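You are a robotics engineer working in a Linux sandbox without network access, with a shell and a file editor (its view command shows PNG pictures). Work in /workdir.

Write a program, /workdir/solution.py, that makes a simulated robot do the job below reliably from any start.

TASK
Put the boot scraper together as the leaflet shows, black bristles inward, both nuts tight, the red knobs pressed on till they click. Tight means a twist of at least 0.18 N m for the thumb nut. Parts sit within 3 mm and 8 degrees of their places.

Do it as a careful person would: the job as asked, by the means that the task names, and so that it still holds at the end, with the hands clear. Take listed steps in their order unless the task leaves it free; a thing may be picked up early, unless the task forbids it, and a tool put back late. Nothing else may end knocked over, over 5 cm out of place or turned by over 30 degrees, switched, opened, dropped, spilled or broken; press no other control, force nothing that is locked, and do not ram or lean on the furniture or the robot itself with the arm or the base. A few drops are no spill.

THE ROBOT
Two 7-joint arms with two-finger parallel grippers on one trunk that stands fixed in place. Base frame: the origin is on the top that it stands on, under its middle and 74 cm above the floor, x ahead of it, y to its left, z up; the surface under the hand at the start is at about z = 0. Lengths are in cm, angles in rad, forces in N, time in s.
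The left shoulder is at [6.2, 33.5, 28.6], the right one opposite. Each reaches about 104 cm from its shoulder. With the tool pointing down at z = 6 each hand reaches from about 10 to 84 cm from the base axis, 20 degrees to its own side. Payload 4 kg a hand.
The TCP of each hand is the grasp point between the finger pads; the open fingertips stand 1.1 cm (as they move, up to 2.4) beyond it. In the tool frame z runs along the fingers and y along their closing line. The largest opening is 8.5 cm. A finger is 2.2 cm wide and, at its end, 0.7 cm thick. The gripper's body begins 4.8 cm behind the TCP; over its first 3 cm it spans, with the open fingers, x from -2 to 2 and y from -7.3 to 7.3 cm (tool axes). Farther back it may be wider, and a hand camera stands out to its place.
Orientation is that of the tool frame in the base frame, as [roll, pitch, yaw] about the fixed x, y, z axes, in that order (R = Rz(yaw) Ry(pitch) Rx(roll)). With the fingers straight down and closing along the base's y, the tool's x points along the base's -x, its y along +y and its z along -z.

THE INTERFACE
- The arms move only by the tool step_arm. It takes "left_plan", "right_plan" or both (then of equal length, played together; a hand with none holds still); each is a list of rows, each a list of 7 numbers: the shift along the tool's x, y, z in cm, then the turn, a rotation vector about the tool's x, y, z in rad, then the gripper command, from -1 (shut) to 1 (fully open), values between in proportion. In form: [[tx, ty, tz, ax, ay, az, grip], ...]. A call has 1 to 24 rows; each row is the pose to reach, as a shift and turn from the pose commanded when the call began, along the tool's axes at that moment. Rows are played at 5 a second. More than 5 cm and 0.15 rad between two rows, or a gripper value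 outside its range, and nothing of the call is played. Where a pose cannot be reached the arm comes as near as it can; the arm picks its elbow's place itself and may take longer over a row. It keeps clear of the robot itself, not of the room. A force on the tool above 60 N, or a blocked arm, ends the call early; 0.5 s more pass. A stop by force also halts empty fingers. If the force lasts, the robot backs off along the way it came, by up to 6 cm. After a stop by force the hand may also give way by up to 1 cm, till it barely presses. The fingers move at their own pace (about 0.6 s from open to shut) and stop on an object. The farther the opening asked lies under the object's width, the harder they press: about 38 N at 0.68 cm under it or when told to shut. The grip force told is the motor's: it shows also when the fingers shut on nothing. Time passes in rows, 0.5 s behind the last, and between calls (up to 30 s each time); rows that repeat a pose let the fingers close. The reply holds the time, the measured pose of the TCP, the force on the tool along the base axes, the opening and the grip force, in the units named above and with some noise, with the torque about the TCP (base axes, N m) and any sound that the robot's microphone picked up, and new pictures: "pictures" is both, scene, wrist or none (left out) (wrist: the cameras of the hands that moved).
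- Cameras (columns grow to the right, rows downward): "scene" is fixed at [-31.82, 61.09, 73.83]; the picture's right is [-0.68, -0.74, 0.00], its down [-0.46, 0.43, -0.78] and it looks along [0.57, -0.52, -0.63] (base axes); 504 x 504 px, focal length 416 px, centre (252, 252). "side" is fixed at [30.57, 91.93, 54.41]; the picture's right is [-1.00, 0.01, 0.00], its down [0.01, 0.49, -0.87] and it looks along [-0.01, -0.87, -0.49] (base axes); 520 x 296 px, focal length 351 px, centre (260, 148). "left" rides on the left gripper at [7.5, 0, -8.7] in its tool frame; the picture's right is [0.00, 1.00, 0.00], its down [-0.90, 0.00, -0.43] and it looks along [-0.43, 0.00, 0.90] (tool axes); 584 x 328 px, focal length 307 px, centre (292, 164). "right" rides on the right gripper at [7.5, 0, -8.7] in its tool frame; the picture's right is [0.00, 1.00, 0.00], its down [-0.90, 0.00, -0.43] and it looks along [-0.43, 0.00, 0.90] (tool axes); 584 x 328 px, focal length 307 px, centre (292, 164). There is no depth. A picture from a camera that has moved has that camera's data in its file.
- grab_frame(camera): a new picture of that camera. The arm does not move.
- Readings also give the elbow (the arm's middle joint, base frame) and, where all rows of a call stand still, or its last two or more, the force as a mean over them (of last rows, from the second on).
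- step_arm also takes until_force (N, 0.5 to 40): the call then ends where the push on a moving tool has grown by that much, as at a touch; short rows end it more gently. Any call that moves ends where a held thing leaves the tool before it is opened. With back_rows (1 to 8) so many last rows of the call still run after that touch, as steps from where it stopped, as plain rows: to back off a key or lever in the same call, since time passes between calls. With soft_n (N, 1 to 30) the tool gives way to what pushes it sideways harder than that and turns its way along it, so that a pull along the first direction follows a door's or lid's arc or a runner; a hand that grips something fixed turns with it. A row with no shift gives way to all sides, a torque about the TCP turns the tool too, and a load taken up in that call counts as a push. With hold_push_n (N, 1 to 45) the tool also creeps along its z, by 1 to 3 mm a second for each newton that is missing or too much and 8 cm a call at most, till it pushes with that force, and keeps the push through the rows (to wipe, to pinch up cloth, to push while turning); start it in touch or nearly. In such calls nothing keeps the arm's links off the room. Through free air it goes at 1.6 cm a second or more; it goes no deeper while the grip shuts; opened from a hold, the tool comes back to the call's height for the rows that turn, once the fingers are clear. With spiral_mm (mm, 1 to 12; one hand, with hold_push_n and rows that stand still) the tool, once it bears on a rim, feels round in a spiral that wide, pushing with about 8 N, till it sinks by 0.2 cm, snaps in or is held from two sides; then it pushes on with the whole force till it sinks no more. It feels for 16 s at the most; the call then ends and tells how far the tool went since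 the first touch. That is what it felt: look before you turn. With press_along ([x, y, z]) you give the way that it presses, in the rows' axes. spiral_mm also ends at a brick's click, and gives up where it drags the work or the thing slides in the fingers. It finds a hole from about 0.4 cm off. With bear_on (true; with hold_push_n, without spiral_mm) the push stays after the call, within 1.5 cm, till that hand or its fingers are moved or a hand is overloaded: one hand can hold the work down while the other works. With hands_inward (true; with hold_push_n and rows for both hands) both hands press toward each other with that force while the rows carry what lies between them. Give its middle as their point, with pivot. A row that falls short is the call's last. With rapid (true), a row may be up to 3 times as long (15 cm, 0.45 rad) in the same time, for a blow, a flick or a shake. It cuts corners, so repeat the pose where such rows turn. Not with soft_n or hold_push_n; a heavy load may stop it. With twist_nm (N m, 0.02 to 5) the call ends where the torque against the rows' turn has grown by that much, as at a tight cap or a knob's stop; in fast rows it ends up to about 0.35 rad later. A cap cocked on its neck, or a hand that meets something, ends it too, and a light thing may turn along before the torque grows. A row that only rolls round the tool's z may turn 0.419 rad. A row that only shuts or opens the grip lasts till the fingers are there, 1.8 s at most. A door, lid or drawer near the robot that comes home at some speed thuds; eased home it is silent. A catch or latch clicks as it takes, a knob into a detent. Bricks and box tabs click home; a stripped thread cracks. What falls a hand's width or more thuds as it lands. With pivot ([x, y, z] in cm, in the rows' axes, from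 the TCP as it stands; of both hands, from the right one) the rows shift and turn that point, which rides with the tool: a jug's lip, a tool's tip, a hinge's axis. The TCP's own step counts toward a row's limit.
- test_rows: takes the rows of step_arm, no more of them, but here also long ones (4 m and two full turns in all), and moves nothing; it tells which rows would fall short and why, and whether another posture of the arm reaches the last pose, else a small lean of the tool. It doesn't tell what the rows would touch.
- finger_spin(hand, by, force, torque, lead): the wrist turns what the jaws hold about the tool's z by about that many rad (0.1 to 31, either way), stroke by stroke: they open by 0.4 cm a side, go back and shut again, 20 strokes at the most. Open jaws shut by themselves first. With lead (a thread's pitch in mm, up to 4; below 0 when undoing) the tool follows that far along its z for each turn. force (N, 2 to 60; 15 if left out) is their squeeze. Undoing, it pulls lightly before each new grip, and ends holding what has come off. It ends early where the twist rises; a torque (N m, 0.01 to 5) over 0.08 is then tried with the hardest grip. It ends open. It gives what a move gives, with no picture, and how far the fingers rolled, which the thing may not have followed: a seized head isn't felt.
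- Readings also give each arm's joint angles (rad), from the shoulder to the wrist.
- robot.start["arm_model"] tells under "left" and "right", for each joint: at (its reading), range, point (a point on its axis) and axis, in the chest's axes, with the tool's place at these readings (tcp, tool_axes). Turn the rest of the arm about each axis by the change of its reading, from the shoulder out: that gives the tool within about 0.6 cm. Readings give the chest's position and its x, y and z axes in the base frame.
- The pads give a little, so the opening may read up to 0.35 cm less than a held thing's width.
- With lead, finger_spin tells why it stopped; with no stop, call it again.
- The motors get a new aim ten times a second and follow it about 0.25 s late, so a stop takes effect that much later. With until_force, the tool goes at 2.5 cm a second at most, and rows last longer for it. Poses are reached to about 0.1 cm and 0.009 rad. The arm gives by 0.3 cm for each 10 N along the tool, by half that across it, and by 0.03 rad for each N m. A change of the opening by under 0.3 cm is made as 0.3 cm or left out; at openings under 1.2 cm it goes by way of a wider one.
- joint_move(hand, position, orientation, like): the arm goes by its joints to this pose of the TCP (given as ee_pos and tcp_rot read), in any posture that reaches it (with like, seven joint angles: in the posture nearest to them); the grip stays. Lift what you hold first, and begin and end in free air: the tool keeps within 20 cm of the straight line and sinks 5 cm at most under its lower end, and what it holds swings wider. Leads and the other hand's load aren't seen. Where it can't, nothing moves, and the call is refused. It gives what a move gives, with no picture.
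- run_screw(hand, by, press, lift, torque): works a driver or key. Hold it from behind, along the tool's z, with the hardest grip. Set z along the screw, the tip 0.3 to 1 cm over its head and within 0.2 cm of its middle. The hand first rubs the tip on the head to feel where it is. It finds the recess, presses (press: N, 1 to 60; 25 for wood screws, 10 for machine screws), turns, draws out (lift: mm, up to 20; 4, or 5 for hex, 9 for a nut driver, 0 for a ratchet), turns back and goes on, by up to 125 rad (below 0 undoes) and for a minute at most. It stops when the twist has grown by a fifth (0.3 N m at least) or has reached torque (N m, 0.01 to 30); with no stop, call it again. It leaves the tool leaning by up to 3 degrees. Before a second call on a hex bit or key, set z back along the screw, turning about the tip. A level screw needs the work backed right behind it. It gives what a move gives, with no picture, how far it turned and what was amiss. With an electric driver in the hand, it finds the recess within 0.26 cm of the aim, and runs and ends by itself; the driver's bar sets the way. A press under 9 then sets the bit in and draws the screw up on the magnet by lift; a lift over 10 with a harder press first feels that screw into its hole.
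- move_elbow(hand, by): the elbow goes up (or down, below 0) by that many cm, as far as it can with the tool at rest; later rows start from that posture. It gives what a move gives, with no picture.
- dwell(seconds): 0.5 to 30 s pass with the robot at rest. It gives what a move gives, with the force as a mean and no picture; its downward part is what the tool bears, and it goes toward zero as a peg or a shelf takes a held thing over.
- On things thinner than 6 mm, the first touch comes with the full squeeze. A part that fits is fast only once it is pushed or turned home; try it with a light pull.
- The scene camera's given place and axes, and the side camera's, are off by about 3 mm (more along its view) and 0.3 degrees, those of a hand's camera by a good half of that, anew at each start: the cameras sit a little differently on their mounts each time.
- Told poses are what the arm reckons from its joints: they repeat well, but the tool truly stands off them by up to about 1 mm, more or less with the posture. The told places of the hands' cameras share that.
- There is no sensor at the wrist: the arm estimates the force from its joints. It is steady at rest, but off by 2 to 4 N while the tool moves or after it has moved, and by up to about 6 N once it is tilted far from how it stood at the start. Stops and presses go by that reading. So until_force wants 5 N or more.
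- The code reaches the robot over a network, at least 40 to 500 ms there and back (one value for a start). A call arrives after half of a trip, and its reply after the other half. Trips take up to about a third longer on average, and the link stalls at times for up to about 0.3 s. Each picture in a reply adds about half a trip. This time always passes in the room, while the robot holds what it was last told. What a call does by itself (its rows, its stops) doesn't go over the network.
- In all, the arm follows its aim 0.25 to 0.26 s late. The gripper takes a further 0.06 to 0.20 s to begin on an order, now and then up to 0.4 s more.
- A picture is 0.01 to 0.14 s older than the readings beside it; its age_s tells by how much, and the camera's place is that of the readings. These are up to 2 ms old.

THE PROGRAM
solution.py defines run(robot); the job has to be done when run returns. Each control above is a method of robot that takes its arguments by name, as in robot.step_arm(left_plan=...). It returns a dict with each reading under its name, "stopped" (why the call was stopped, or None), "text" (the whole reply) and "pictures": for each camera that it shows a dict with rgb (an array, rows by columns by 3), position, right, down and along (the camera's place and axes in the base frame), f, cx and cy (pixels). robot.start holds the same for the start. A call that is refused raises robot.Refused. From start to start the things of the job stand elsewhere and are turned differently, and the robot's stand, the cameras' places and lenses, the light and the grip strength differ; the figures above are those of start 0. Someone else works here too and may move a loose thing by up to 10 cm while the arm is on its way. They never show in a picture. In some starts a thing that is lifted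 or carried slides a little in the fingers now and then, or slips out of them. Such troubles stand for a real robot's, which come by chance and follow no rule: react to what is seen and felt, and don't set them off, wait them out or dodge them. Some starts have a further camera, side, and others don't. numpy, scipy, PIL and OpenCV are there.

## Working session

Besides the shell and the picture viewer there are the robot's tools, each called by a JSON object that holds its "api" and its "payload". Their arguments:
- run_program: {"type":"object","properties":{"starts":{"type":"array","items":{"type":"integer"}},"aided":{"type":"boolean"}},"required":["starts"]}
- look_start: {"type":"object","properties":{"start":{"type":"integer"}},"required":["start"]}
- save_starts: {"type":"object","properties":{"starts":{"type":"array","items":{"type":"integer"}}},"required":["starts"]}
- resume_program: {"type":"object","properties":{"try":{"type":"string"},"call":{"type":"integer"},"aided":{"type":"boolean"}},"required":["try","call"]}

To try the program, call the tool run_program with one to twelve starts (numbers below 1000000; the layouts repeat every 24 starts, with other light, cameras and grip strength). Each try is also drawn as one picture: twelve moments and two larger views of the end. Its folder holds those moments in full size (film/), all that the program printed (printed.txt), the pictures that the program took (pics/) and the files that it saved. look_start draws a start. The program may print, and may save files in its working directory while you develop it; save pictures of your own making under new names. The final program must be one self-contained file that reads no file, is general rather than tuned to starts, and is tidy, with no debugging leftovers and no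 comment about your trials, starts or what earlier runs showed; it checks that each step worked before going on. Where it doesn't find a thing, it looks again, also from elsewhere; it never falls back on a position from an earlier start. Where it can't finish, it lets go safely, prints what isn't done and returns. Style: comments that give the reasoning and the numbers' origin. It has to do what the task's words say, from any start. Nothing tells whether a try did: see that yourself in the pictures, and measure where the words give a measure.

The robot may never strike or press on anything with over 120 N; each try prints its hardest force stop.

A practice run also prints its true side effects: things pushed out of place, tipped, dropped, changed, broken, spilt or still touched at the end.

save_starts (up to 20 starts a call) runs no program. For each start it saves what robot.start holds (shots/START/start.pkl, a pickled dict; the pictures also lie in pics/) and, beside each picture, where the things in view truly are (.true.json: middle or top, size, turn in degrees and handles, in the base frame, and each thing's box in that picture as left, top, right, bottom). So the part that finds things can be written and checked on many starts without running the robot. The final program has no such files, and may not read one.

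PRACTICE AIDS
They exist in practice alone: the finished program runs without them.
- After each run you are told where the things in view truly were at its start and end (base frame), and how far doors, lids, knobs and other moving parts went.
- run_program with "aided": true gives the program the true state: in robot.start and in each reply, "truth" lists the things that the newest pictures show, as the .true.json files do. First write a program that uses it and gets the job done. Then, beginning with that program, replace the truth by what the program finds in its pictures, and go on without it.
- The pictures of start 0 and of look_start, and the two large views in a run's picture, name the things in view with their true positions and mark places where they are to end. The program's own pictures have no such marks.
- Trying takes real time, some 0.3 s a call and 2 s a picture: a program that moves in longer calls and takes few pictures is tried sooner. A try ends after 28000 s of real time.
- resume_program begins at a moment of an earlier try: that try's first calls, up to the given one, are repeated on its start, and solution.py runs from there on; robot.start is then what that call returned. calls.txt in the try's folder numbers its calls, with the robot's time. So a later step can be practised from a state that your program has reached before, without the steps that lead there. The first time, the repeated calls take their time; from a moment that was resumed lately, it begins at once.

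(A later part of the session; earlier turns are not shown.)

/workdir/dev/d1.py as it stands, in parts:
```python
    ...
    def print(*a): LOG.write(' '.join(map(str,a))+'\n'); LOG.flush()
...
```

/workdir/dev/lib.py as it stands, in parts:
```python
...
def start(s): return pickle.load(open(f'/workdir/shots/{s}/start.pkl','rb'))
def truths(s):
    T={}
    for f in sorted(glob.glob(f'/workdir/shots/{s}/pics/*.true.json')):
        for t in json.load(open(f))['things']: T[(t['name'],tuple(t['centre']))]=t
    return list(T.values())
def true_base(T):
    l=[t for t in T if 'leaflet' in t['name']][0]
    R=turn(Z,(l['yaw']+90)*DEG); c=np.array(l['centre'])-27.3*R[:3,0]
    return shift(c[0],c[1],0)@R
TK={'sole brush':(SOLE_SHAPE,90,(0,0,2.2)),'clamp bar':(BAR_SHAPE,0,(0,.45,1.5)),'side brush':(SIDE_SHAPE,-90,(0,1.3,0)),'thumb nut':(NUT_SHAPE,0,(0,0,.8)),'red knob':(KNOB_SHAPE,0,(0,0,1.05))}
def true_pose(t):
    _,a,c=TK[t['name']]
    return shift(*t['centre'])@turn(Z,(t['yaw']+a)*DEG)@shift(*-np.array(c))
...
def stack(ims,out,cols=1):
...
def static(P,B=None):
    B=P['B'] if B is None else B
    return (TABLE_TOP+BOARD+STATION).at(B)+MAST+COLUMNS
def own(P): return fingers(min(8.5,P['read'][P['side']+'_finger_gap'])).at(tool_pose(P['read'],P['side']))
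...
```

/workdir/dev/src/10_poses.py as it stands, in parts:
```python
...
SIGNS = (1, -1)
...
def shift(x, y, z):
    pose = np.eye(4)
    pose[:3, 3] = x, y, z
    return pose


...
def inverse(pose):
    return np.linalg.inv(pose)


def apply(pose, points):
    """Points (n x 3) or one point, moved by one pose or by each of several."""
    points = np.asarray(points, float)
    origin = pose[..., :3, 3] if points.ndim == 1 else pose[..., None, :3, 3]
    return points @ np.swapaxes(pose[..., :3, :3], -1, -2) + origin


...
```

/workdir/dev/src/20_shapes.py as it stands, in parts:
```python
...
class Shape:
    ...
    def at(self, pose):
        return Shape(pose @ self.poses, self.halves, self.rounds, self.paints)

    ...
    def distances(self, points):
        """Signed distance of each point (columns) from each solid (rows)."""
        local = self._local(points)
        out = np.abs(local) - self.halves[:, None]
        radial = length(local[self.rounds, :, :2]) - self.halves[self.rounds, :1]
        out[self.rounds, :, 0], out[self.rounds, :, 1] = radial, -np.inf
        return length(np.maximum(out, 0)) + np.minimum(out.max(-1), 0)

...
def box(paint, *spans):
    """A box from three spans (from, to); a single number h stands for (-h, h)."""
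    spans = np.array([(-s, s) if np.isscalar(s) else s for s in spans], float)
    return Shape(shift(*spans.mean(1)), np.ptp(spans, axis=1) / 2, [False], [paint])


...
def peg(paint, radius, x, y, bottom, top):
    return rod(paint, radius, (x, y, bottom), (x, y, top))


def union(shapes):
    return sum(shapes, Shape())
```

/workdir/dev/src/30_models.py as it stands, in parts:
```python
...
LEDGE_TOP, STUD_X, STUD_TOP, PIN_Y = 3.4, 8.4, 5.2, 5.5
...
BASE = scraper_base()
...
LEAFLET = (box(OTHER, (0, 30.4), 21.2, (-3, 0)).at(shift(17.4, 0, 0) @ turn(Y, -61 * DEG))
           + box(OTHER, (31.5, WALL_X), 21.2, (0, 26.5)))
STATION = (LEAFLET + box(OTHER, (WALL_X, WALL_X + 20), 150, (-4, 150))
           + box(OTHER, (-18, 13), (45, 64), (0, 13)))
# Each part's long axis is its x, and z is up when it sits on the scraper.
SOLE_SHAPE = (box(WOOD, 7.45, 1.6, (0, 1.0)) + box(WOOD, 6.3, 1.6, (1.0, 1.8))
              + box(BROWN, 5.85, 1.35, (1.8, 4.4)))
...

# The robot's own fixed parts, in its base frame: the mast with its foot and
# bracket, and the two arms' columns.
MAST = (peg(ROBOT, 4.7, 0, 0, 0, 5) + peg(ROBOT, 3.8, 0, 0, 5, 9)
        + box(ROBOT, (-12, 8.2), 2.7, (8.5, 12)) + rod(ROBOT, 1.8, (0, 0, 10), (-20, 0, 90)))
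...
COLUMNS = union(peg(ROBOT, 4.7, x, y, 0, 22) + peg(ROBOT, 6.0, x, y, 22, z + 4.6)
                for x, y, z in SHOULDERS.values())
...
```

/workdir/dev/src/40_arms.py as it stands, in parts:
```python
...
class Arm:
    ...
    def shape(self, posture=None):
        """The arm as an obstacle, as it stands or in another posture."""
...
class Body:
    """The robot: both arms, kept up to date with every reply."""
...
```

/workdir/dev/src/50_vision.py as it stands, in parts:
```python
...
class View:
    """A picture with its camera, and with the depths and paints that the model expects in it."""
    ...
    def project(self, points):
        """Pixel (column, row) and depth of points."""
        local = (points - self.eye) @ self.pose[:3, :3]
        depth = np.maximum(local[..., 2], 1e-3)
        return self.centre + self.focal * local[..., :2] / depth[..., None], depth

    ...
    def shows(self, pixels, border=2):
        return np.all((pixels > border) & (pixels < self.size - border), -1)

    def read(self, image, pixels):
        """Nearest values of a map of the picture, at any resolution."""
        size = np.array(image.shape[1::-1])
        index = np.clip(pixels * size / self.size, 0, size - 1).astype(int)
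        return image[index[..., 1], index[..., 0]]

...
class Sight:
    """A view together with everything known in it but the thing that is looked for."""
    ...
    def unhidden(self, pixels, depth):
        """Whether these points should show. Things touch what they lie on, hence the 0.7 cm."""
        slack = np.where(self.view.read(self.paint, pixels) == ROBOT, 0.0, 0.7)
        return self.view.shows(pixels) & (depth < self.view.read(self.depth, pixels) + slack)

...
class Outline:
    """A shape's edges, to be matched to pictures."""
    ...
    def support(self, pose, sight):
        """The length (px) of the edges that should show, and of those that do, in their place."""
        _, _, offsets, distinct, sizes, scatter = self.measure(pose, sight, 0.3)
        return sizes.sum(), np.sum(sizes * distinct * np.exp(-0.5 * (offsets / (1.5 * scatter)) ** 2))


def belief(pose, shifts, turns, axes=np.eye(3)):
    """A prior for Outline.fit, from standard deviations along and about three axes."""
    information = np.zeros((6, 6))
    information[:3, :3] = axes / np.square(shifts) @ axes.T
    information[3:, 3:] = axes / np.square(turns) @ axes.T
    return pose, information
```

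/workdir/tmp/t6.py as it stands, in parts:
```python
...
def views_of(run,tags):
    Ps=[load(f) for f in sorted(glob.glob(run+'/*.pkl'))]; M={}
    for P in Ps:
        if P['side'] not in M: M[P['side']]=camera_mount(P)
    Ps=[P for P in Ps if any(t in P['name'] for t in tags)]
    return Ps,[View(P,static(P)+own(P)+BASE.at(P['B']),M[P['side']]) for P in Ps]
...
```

View /workdir/tmp/a.png

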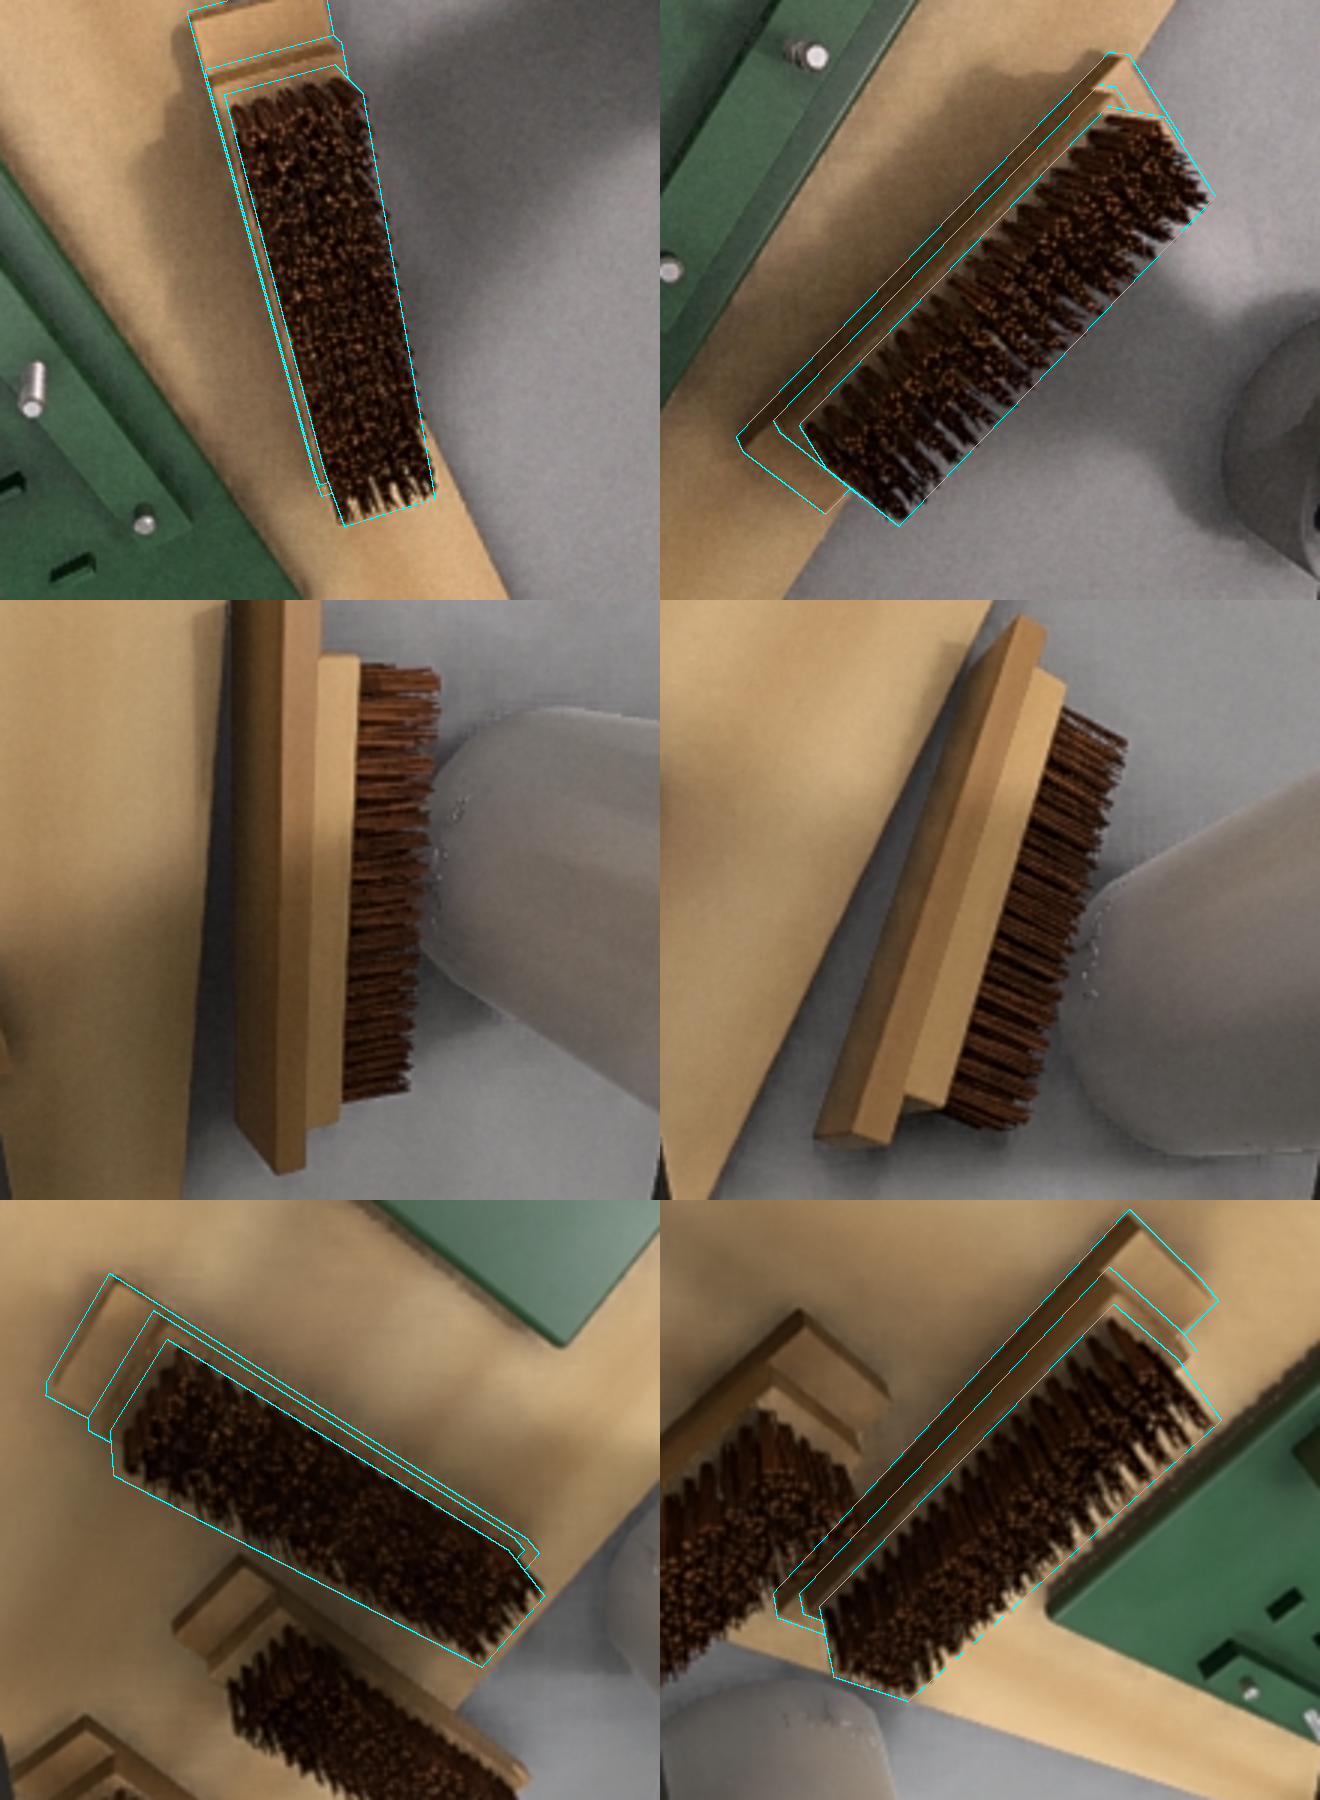

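```bash
cd /workdir && cat > tmp/t8.py <<'E'
import sys,time; sys.path.insert(0,'/workdir/tmp')
from t6 import *
MK={'sole brush':(lambda p:box(WOOD,p[0],p[1],(0,p[2]))+box(WOOD,p[3],p[1],(p[2],p[4]))+box(BROWN,p[5],p[6],(p[4],p[7])),[7.45,1.6,1.0,6.0,2.0,5.65,1.3,4.3]),
'side brush':(lambda p:box(WOOD,p[0],p[1],p[2])+box(BLACK,p[3],(p[1],p[4]),p[5])+box(HOLE,p[6],p[6],p[2]+.005),[5.5,1.3,1.7,5.1,3.9,1.38,.675]),
'clamp bar':(lambda p:box(STEEL,p[0],(p[1],p[2]),(0,p[3]))+union(box(STEEL,(s*p[4],s*p[0]),(p[5],p[2]),(p[3],p[6])) for s in SIGNS)+union(peg(HOLE,p[7],x,0,-.005,p[3]+.005) for x in(-5.5,0,5.5)),[7,-1,1.9,.3,2.8,1.6,3,.33]),
'thumb nut':(lambda p:peg(BRASS,p[0],0,0,p[1],p[2])+peg(BRASS,p[3],0,0,0,p[1])+peg(HOLE,p[4],0,0,-.005,p[2]+.005),[1.32,.6,1.6,.7,.3]),
'red knob':(lambda p:peg(RED,p[0],0,0,0,p[1])+peg(RED,p[2],0,0,p[1],p[3])+peg(HOLE,.42,0,0,-.005,1.1),[1.3,1.85,.95,2.1])}
name=sys.argv[1]; mk,p=MK[name]; p=np.array(p,float); D=[]
for run in sorted(glob.glob('/workdir/runs/01[12]_*')):
    Ps,V=views_of(run,['_'])
    for P,v in zip(Ps,V):
        for t in P['all']:
            px,d=v.project(np.array(t['centre']))
            if t['name']==name and t['tilt']<1 and d<28 and v.shows(px,60):
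                oth=union(TK[u['name']][0].at(true_pose(u)) for u in P['all'] if u is not t)
                D.append((true_pose(t),Sight(v,oth)))
D=D[::max(1,len(D)//30)]; print(len(D))
step=.25 if 'nut' in name or 'knob' in name else .5
def score(p,poses):
    o=Outline(mk(p),step); s=np.array([o.support(T,S) for T,(_,S) in zip(poses,D)]).sum(0); return s[1]-s[0]/3,s[1]/s[0]
poses=[T for T,_ in D]
for it,ds in enumerate(((-.2,-.1,0,.1,.2),(-.06,-.03,0,.03,.06),(-.04,-.02,0,.02,.04))):
    for i in range(len(p)):
        sc=[score(p+d*np.eye(len(p))[i],poses) for d in ds]; k=np.argmax([s[0] for s in sc]); p[i]+=ds[k]
    print(name,p,sc[k]); o=Outline(mk(p),step)
    poses=[o.fit(T,[S],(.2,.15),belief(T,[.06]*3,[.003,.003,.01])) for T,S in D]
E
(python3 tmp/t8.py 'sole brush'; python3 tmp/t8.py 'thumb nut') > tmp/o1 2>&1 & (python3 tmp/t8.py 'side brush';python3 tmp/t8.py 'clamp bar'; python3 tmp/t8.py 'red knob') > tmp/o2 2>&1; wait; cat tmp/o1 tmp/o2
```

```text
19
sole brush [7.35 1.6  0.9  6.2  1.9  5.65 1.3  4.3 ] (np.float64(7380.676097578019), np.float64(0.7094672683537318))
sole brush [7.38 1.6  0.9  6.17 1.87 5.68 1.24 4.27] (np.float64(9269.474916613854), np.float64(0.8050084909776986))
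sole brush [7.4  1.6  0.88 6.15 1.83 5.7  1.24 4.23] (np.float64(9384.935759821139), np.float64(0.8112514195932827))
49
thumb nut [1.32 0.6  1.5  0.9  0.3 ] (np.float64(3407.3020845630494), np.float64(0.6645314724825201))
thumb nut [1.32 0.54 1.53 0.96 0.3 ] (np.float64(5430.649142402737), np.float64(0.85409424508461))
thumb nut [1.3  0.5  1.53 1.   0.3 ] (np.float64(5539.767536438756), np.float64(0.8669843490726368))
38
side brush [5.5   1.3   1.6   5.1   3.8   1.58  0.675] (np.float64(14886.501786961237), np.float64(0.762859673219273))
side brush [5.5   1.3   1.6   5.04  3.8   1.58  0.645] (np.float64(17851.51953299522), np.float64(0.8518669851005476))
side brush [5.5   1.3   1.62  5.02  3.8   1.58  0.645] (np.float64(18000.607186150555), np.float64(0.8566208476758387))
47
clamp bar [ 7.   -1.1   1.8   0.1   2.8   1.5   2.9   0.33] (np.float64(9901.001759515222), np.float64(0.5752065667780373))
clamp bar [ 7.   -1.1   1.83  0.04  2.83  1.44  2.9   0.33] (np.float64(24058.571007740913), np.float64(0.788476724672806))
clamp bar [ 7.02 -1.1   1.83  0.04  2.85  1.46  2.86  0.35] (np.float64(27160.227786395102), np.float64(0.8425878712324046))
50
red knob [1.3  1.65 0.85 2.  ] (np.float64(2178.812514628242), np.float64(0.48062696887107836))
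red knob [1.27 1.71 0.85 2.03] (np.float64(3870.9625797624003), np.float64(0.597324425713684))
red knob [1.27 1.73 0.85 2.05] (np.float64(4141.656151414787), np.float64(0.6145754381667405))
```

```bash
cd /workdir && python3 - <<'E'
import sys; sys.path.insert(0,'dev')
from lib import *
seen=set()
for t in truths(4)+truths(19):
    if (t['name'],t['tilt']>0) not in seen: seen.add((t['name'],t['tilt']>0)); print({k:v for k,v in t.items() if k!='box'})
E
cat > tmp/t7.py <<'E'
import sys,time; sys.path.insert(0,'/workdir/tmp')
from t6 import *
ims=[]
def crop(P,v,r,s):
    c=v.project(P['target'])[0].astype(int); return Image.fromarray(P['rgb']).crop((c[0]-r,c[1]-r,c[0]+r,c[1]+r)).resize((2*r*s,2*r*s),Image.BICUBIC)
for run,tag in (('012_start22','nut'),('012_start22','knob'),('012_start5','knob'),('012_start18','nut'),('012_start14','knob'),('012_start6','knob')):
    Ps,V=views_of('/workdir/runs/'+run,[tag])
    ims+=[crop(P,v,32,4) for P,v in list(zip(Ps,V))[:3]]
stack(ims,'/workdir/tmp/a.png',6)
E
python3 tmp/t7.py
```

```text
{'name': 'sole brush', 'centre': [27.0, 22.0, 3.4], 'size': [3.2, 14.9, 4.4], 'yaw': -90.0, 'tilt': 0, 'foot_top_z': [1.2, 5.6]}
{'name': 'clamp bar', 'centre': [39.9, 28.0, 3.5], 'size': [14.0, 2.9, 3.0], 'yaw': -90.0, 'tilt': 0, 'foot_top_z': [2.0, 5.0]}
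{'name': 'side brush', 'centre': [30.2, -22.5, 2.9], 'size': [5.2, 11.0, 3.4], 'yaw': -180.0, 'tilt': 0, 'foot_top_z': [1.2, 4.6]}
{'name': 'thumb nut', 'centre': [17.7, -20.0, 2.0], 'size': [2.7, 2.6, 1.6], 'yaw': -113.0, 'tilt': 0, 'foot_top_z': [1.2, 2.8]}
{'name': 'red knob', 'centre': [23.8, -33.0, 2.3], 'size': [2.6, 2.6, 2.1], 'yaw': 17.0, 'tilt': 0, 'foot_top_z': [1.2, 3.3]}
{'name': 'thumb nut', 'centre': [16.0, -30.6, 1.3], 'size': [2.7, 2.6, 1.6], 'yaw': -3.0, 'tilt': 57, 'foot_top_z': [-0.3, 2.9]}
{'name': 'boot scraper leaflet', 'centre': [61.3, 1.0, 13.3], 'size': [42.0, 19.3, 26.5], 'yaw': -90.0, 'tilt': 0, 'foot_top_z': [0.0, 26.5]}
{'name': 'boot scraper base', 'centre': [34.0, 1.0, 8.3], 'size': [29.0, 21.0, 14.2], 'yaw': -90.0, 'tilt': 0, 'foot_top_z': [1.2, 15.4]}
{'name': 'boot scraper board', 'centre': [34.0, 1.0, 1.0], 'size': [88.0, 34.0, 2.0], 'yaw': -90.0, 'tilt': 0, 'foot_top_z': [0.0, 2.0]}
{'name': 'side brush', 'centre': [52.4, -21.0, 2.5], 'size': [5.2, 11.0, 3.4], 'yaw': -5.0, 'tilt': 21, 'foot_top_z': [-0.2, 5.2]}
```

View /workdir/tmp/a.png

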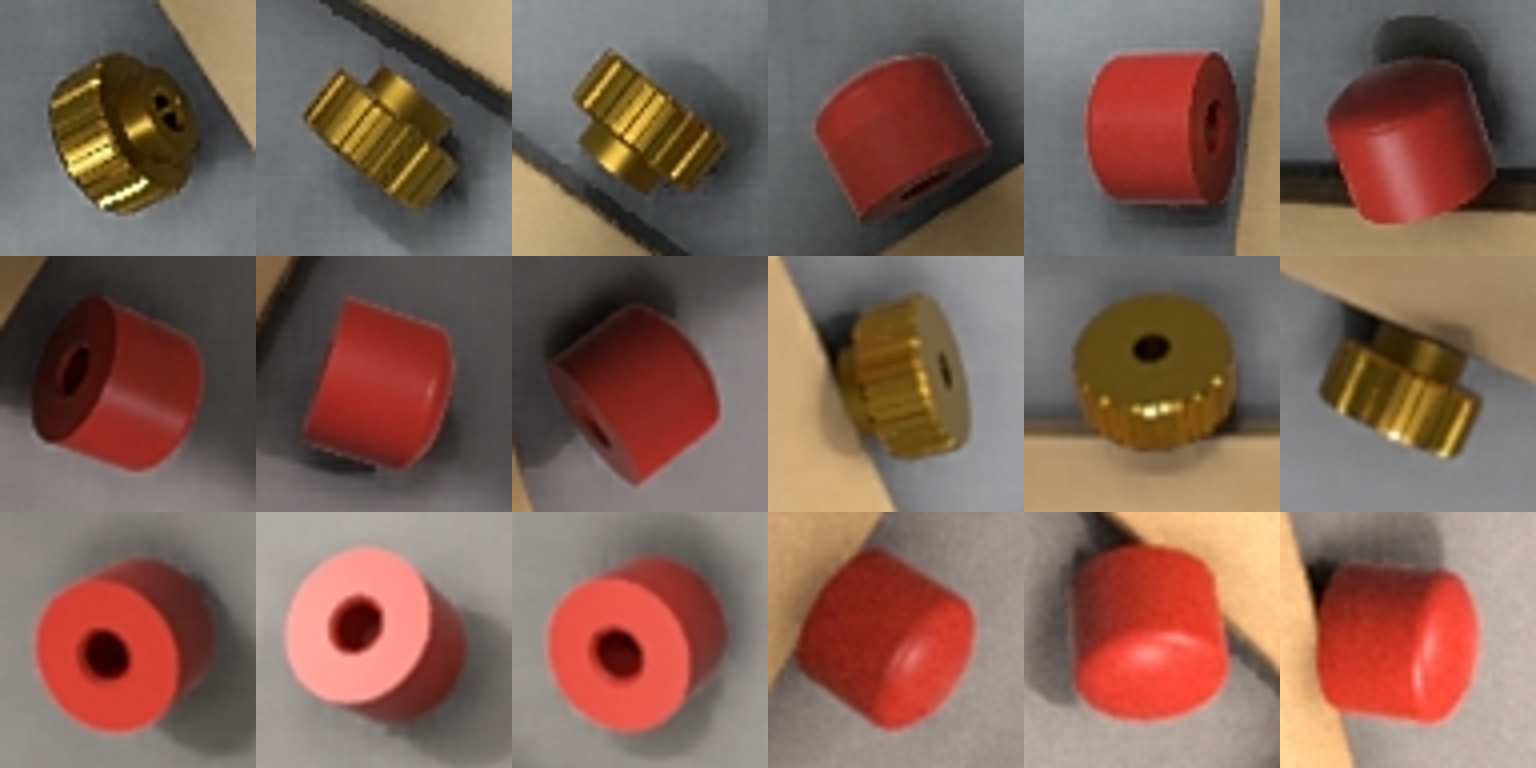

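```bash
cd /workdir && python3 - <<'E'
s=open('tmp/t8.py').read()
a=s.index("MK="); b=s.index("name=sys")
s=s[:a]+'''MK={'sole brush':(lambda p:(box(WOOD,p[0],p[1],(0,p[2]))+box(WOOD,p[3],p[1],(p[2],p[4]))+box(BROWN,p[5],p[6],(p[4],p[7]))).at(shift(0,0,p[8])),[7.45,1.6,1.0,6.15,1.95,5.7,1.24,4.33,-.1]),
'side brush':(lambda p:(box(WOOD,p[0],p[1],p[2])+box(BLACK,p[3],(p[1],p[4]),p[5])+box(HOLE,p[6],p[6],p[2]+.005)).at(shift(0,0,p[7])),[5.5,1.3,1.7,5.0,3.8,1.4,.65,-.08]),
'clamp bar':(lambda p:(box(STEEL,p[0],(p[1],p[2]),(0,p[3]))+union(box(STEEL,(s*p[4],s*p[0]),(p[5],p[2]),(p[3],p[6])) for s in SIGNS)+union(peg(HOLE,p[7],x,p[9],-.005,p[3]+.005) for x in(-5.5,0,5.5))).at(shift(0,0,p[8])),[7,-1.05,1.85,.3,2.85,1.5,3,.35,-.15,0]),
'thumb nut':(lambda p:(peg(BRASS,p[0],0,0,p[1],1.6)+peg(BRASS,.75,0,0,0,p[1])+peg(HOLE,p[2],0,0,-.005,1.605)).at(shift(0,0,p[3])),[1.3,.6,.3,-.07]),
'red knob':(lambda p:(peg(RED,p[0],0,0,0,p[1])+peg(RED,p[2],0,0,p[1],p[3])+peg(HOLE,.42,0,0,-.005,1.1)).at(shift(0,0,p[4])),[1.3,1.8,.85,2.1,-.07])}
'''+s[b:]
s=s.replace("((-.2,-.1,0,.1,.2),(-.06,-.03,0,.03,.06),(-.04,-.02,0,.02,.04))","((-.06,-.03,0,.03,.06),(-.04,-.02,0,.02,.04),(-.04,-.02,0,.02,.04))").replace("for i in range(len(p)):","for i in range(len(p))[::-1]:").replace("belief(T,[.06]*3,","belief(T,[.06,.06,.03],")
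open('tmp/t8.py','w').write(s)
E
cat > tmp/t9.py <<'E'
import sys,time; sys.path.insert(0,'/workdir/tmp')
from t6 import *
BO=Outline(BASE,0.6); R=[]
for run in sorted(glob.glob('/workdir/runs/01[12]_*')):
    Ps,V=views_of(run,['_'])
    for P,v in zip(Ps,V):
        v=View(P,static(P)+own(P),inverse(v.told)@v.pose); s=Sight(v,union(TK[u['name']][0].at(true_pose(u)) for u in P['all'])); tot,good=BO.support(P['B'],s)
        if tot>1500:
            p=BO.fit(P['B'],[s],(.5,.3,.2,.1,.1),belief(P['B'],[1]*3,[1e-3,1e-3,.05])); tot,good=BO.support(p,s); R.append([*(p-P['B'])[:3,3],v.eye[2],good/tot])
R=np.array(R); 
for m in(R[:,3]>35,R[:,3]<35): print(m.sum(),R[m].mean(0),R[m].std(0))
E
(python3 tmp/t8.py 'sole brush'; python3 tmp/t8.py 'thumb nut'; python3 tmp/t9.py) > tmp/o1 2>&1 & (python3 tmp/t8.py 'side brush';python3 tmp/t8.py 'clamp bar'; python3 tmp/t8.py 'red knob') > tmp/o2 2>&1; wait; cat tmp/o1 tmp/o2
```

```text
19
sole brush [ 7.39  1.57  1.    6.15  1.92  5.7   1.3   4.3  -0.07] (np.float64(7395.839700526324), np.float64(0.7112680429248364))
sole brush [ 7.41  1.57  0.96  6.17  1.9   5.7   1.26  4.34 -0.07] (np.float64(9184.381887553896), np.float64(0.8032852435321638))
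sole brush [ 7.41  1.57  0.92  6.17  1.88  5.7   1.28  4.36 -0.07] (np.float64(9314.839139199099), np.float64(0.8098339919083047))
49
thumb nut [ 1.3   0.6   0.3  -0.07] (np.float64(3619.6866162876036), np.float64(0.6940529514114198))
thumb nut [ 1.3   0.56  0.3  -0.07] (np.float64(5491.024397520772), np.float64(0.8805887702172913))
thumb nut [ 1.3   0.56  0.3  -0.07] (np.float64(5496.043160737163), np.float64(0.8812769427087245))
53 [ 0.045  0.009 -0.011 43.11   0.762] [0.098 0.098 0.135 0.682 0.03 ]
34 [ 0.019 -0.002 -0.109 23.856  0.666] [0.086 0.097 0.096 1.985 0.056]
38
side brush [ 5.5   1.3   1.67  5.06  3.86  1.34  0.65 -0.05] (np.float64(14459.701078039043), np.float64(0.7851532522961177))
side brush [ 5.48  1.3   1.67  5.1   3.84  1.3   0.65 -0.05] (np.float64(17713.269036633767), np.float64(0.8884584562926832))
side brush [ 5.48  1.3   1.67  5.1   3.84  1.28  0.65 -0.05] (np.float64(17802.2899106018), np.float64(0.8914185708803395))
47
clamp bar [ 7.   -1.08  1.82  0.3   2.82  1.47  3.    0.35 -0.15 -0.06] (np.float64(10843.143901593729), np.float64(0.5960161706208376))
clamp bar [ 7.   -1.08  1.82  0.28  2.84  1.45  3.    0.33 -0.13 -0.08] (np.float64(21840.63833846424), np.float64(0.8642557310667366))
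clamp bar [ 7.   -1.08  1.82  0.26  2.84  1.45  2.98  0.33 -0.11 -0.08] (np.float64(21935.016609821192), np.float64(0.8666596163825939))
50
red knob [ 1.27  1.74  0.91  2.13 -0.07] (np.float64(2576.137805808712), np.float64(0.5065952348539687))
red knob [ 1.27  1.76  0.87  2.09 -0.07] (np.float64(4112.815049374942), np.float64(0.6112784544585879))
red knob [ 1.27  1.76  0.87  2.09 -0.07] (np.float64(4177.156790004267), np.float64(0.6155315530191591))
```

```bash
cd /workdir && python3 - <<'E'
p='dev/src/30_models.py'; s=open(p).read()
a=s.index("SOLE_SHAPE ="); b=s.index("# The robot's own fixed")
s=s[:a]+'''SOLE_SHAPE = (box(WOOD, 7.43, 1.58, (0, 0.95)) + box(WOOD, 6.17, 1.58, (0.95, 1.9))
              + box(BROWN, 5.7, 1.28, (1.9, 4.36)))
BAR_SHAPE = (box(STEEL, 7.0, (-1.0, 1.9), (0, 0.29))
             + union(box(STEEL, (s * 2.82, s * 7.0), (1.56, 1.9), (0.29, 3.0)) for s in SIGNS)
             + union(peg(HOLE, 0.33, x, 0, -0.005, 0.295) for x in (-PIN_Y, 0, PIN_Y)))
NUT_SHAPE = (peg(BRASS, 1.31, 0, 0, 0.58, 1.6) + peg(BRASS, 0.75, 0, 0, 0, 0.58)
             + peg(HOLE, 0.3, 0, 0, -0.005, 1.605))
SIDE_SHAPE = (box(WOOD, 5.49, 1.3, 1.68) + box(BLACK, 5.1, (1.3, 3.85), 1.3)
              + box(HOLE, 0.65, 0.65, 1.685))
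KNOB_SHAPE = (peg(RED, 1.28, 0, 0, 0, 1.76) + peg(RED, 0.87, 0, 0, 1.76, 2.09)
              + peg(HOLE, 0.42, 0, 0, -0.005, 1.1))

'''+s[b:]
open(p,'w').write(s)
E
cat > tmp/t10.py <<'E'
import sys,time; sys.path.insert(0,'/workdir/dev')
from lib import *
import collections
O=collections.defaultdict(list); allp=[]
for s in range(24):
    T=truths(s); B=true_base(T)
    for t in T:
        c=apply(inverse(B),t['centre']).round(0)
        if t['name'] not in TK: O[t['name']].append((s,*c.astype(int).tolist(),t['size']))
        else: allp.append(c)
for k,v in O.items(): print(k,len(v),set(tuple(x[1:4]) for x in v),v[0][4])
print(np.min(allp,0),np.max(allp,0))
class R: pass
for s in range(24):
    S=start(s); B=true_base(truths(s)); r=R(); r.start=S; body=Body(r); rob=MAST+COLUMNS+union(a.shape() for a in body.arms); out=[]
    for cam in('scene','side'):
        v=View(S['pictures'][cam],rob+box(TABLE,(-10,70),60,(-4,0))); sg=Sight(v)
        g=v.tone.mean(-1); tex=cv2.GaussianBlur(np.abs(g-cv2.GaussianBlur(g,(0,0),2)),(0,0),1)
        for b in(B,B@HALF_Z):
            F=b@LEAFLET.poses[0]; pts=apply(F,[(x,y,1.5) for x in np.linspace(-13,13,27) for y in np.linspace(-19,19,39)])
            px,d=v.project(pts); ok=sg.unhidden(px,d)&((v.eye-F[:3,3])@F[:3,2]>0)
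            out.append('%4d tex %.2f br %.2f'%(ok.sum(),np.mean(v.read(tex,px)[ok]>.25) if ok.any() else 0,np.median(v.read(g,px)[ok]) if ok.any() else 0))
    print(s,' | '.join(out),[round(STATION.at(b).distances((MAST+COLUMNS).poses[:,:3,3]).min(),1) for b in(B,B@HALF_Z)])
E
python3 tmp/t10.py
```

```text
Traceback (most recent call last):
  File "/workdir/tmp/t10.py", line 9, in <module>
    if t['name'] not in TK: O[t['name']].append((s,*c.astype(int).tolist(),t['size']))
                                                                           ~^^^^^^^^
KeyError: 'size'
```

```bash
cd /workdir && sed -i "s/t\['size'\]))/t.get('size')))/" tmp/t10.py && python3 tmp/t10.py
```

```text
boot scraper leaflet 24 {(27, 0, 13)} [42.0, 19.3, 26.5]
blue football shirt 2 {(-2, 54, 4)} None
small laundry basket 1 {(-2, 54, 4)} [16.0, 27.0, 8.5]
boot scraper base 23 {(0, 0, 8)} [29.0, 21.0, 14.2]
boot scraper board 22 {(0, 0, 1)} [88.0, 34.0, 2.0]
[-22. -46.   1.] [18. 36.  4.]
0  461 tex 0.64 br 12.73 |    0 tex 0.00 br 0.00 |  711 tex 0.72 br 12.88 |  661 tex 0.25 br 11.97 [np.float64(25.1), np.float64(-6.0)]
1 1053 tex 0.60 br 13.32 | 1053 tex 0.16 br 11.65 | 1053 tex 0.85 br 12.95 |    0 tex 0.00 br 0.00 [np.float64(9.0), np.float64(-6.0)]
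2 1036 tex 0.58 br 13.53 |  846 tex 0.16 br 12.67 | 1053 tex 0.83 br 12.81 |    0 tex 0.00 br 0.00 [np.float64(25.1), np.float64(-6.0)]
3  617 tex 0.64 br 14.58 |  650 tex 1.00 br 9.82 |  610 tex 0.85 br 14.03 |  387 tex 0.05 br 13.10 [np.float64(29.7), np.float64(-6.0)]
4  462 tex 0.68 br 14.23 |  158 tex 0.00 br 13.65 |  871 tex 0.85 br 14.48 |   92 tex 0.00 br 12.88 [np.float64(16.4), np.float64(-6.0)]
5  740 tex 0.61 br 12.53 |  792 tex 0.20 br 11.01 | 1025 tex 0.73 br 14.13 |   98 tex 0.40 br 11.33 [np.float64(16.4), np.float64(-6.0)]
6  392 tex 0.61 br 14.63 |    0 tex 0.00 br 0.00 | 1053 tex 0.73 br 14.42 |  528 tex 0.28 br 12.72 [np.float64(25.1), np.float64(-6.0)]
7 1053 tex 0.66 br 12.89 |  548 tex 0.27 br 11.52 | 1053 tex 0.81 br 14.34 |  128 tex 1.00 br 8.19 [np.float64(10.0), np.float64(-6.0)]
8  517 tex 0.73 br 12.47 |  221 tex 0.19 br 12.08 | 1053 tex 0.71 br 12.87 |    0 tex 0.00 br 0.00 [np.float64(28.4), np.float64(-1.0)]
9  649 tex 0.59 br 15.27 |  654 tex 0.11 br 14.03 |  641 tex 0.78 br 13.94 |    0 tex 0.00 br 0.00 [np.float64(25.1), np.float64(-6.0)]
10  467 tex 0.70 br 14.39 |  736 tex 0.23 br 12.43 |  395 tex 0.91 br 15.30 |    0 tex 0.00 br 0.00 [np.float64(16.4), np.float64(-6.0)]
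11  424 tex 0.64 br 14.09 |    0 tex 0.00 br 0.00 | 1053 tex 0.79 br 13.98 |  723 tex 0.46 br 10.92 [np.float64(13.9), np.float64(-1.0)]
12 1030 tex 0.66 br 14.23 |  752 tex 0.38 br 12.37 |  941 tex 0.83 br 15.17 |  483 tex 0.58 br 12.84 [np.float64(16.4), np.float64(-6.0)]
13  149 tex 0.51 br 14.23 |  692 tex 0.07 br 12.97 | 1036 tex 0.71 br 13.58 |   37 tex 0.19 br 11.47 [np.float64(25.1), np.float64(-6.0)]
14  773 tex 0.60 br 13.73 |  433 tex 0.25 br 12.03 | 1053 tex 0.77 br 13.40 |    0 tex 0.00 br 0.00 [np.float64(16.4), np.float64(-6.0)]
15 1053 tex 0.73 br 14.05 | 1003 tex 0.15 br 12.84 | 1053 tex 0.86 br 13.89 |    0 tex 0.00 br 0.00 [np.float64(25.1), np.float64(-6.0)]
16  776 tex 0.62 br 14.45 |  886 tex 0.25 br 12.46 |  414 tex 0.85 br 14.72 |    0 tex 0.00 br 0.00 [np.float64(16.4), np.float64(-6.0)]
17  620 tex 0.57 br 12.71 |  633 tex 0.12 br 11.52 |  831 tex 0.71 br 12.86 |    5 tex 1.00 br 11.66 [np.float64(25.1), np.float64(-6.0)]
18  702 tex 0.70 br 13.33 |  758 tex 0.06 br 11.95 | 1053 tex 0.86 br 13.61 |  113 tex 0.27 br 12.32 [np.float64(28.4), np.float64(-1.0)]
19  830 tex 0.70 br 13.43 | 1000 tex 0.15 br 11.92 | 1019 tex 0.82 br 14.15 |    0 tex 0.00 br 0.00 [np.float64(25.1), np.float64(-6.0)]
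20 1014 tex 0.68 br 14.76 |  364 tex 0.01 br 13.65 | 1042 tex 0.69 br 14.94 |   69 tex 0.00 br 13.04 [np.float64(25.1), np.float64(-6.0)]
21  495 tex 0.75 br 12.40 |  468 tex 0.35 br 10.46 |  959 tex 0.85 br 13.20 |    0 tex 0.00 br 0.00 [np.float64(10.0), np.float64(-6.0)]
22  812 tex 0.61 br 12.99 |  663 tex 0.23 br 11.47 | 1053 tex 0.81 br 13.77 |    0 tex 0.00 br 0.00 [np.float64(16.4), np.float64(-6.0)]
23  381 tex 0.62 br 13.54 |  675 tex 0.27 br 12.06 | 1042 tex 0.68 br 13.68 |  671 tex 0.17 br 12.51 [np.float64(25.1), np.float64(-6.0)]
```

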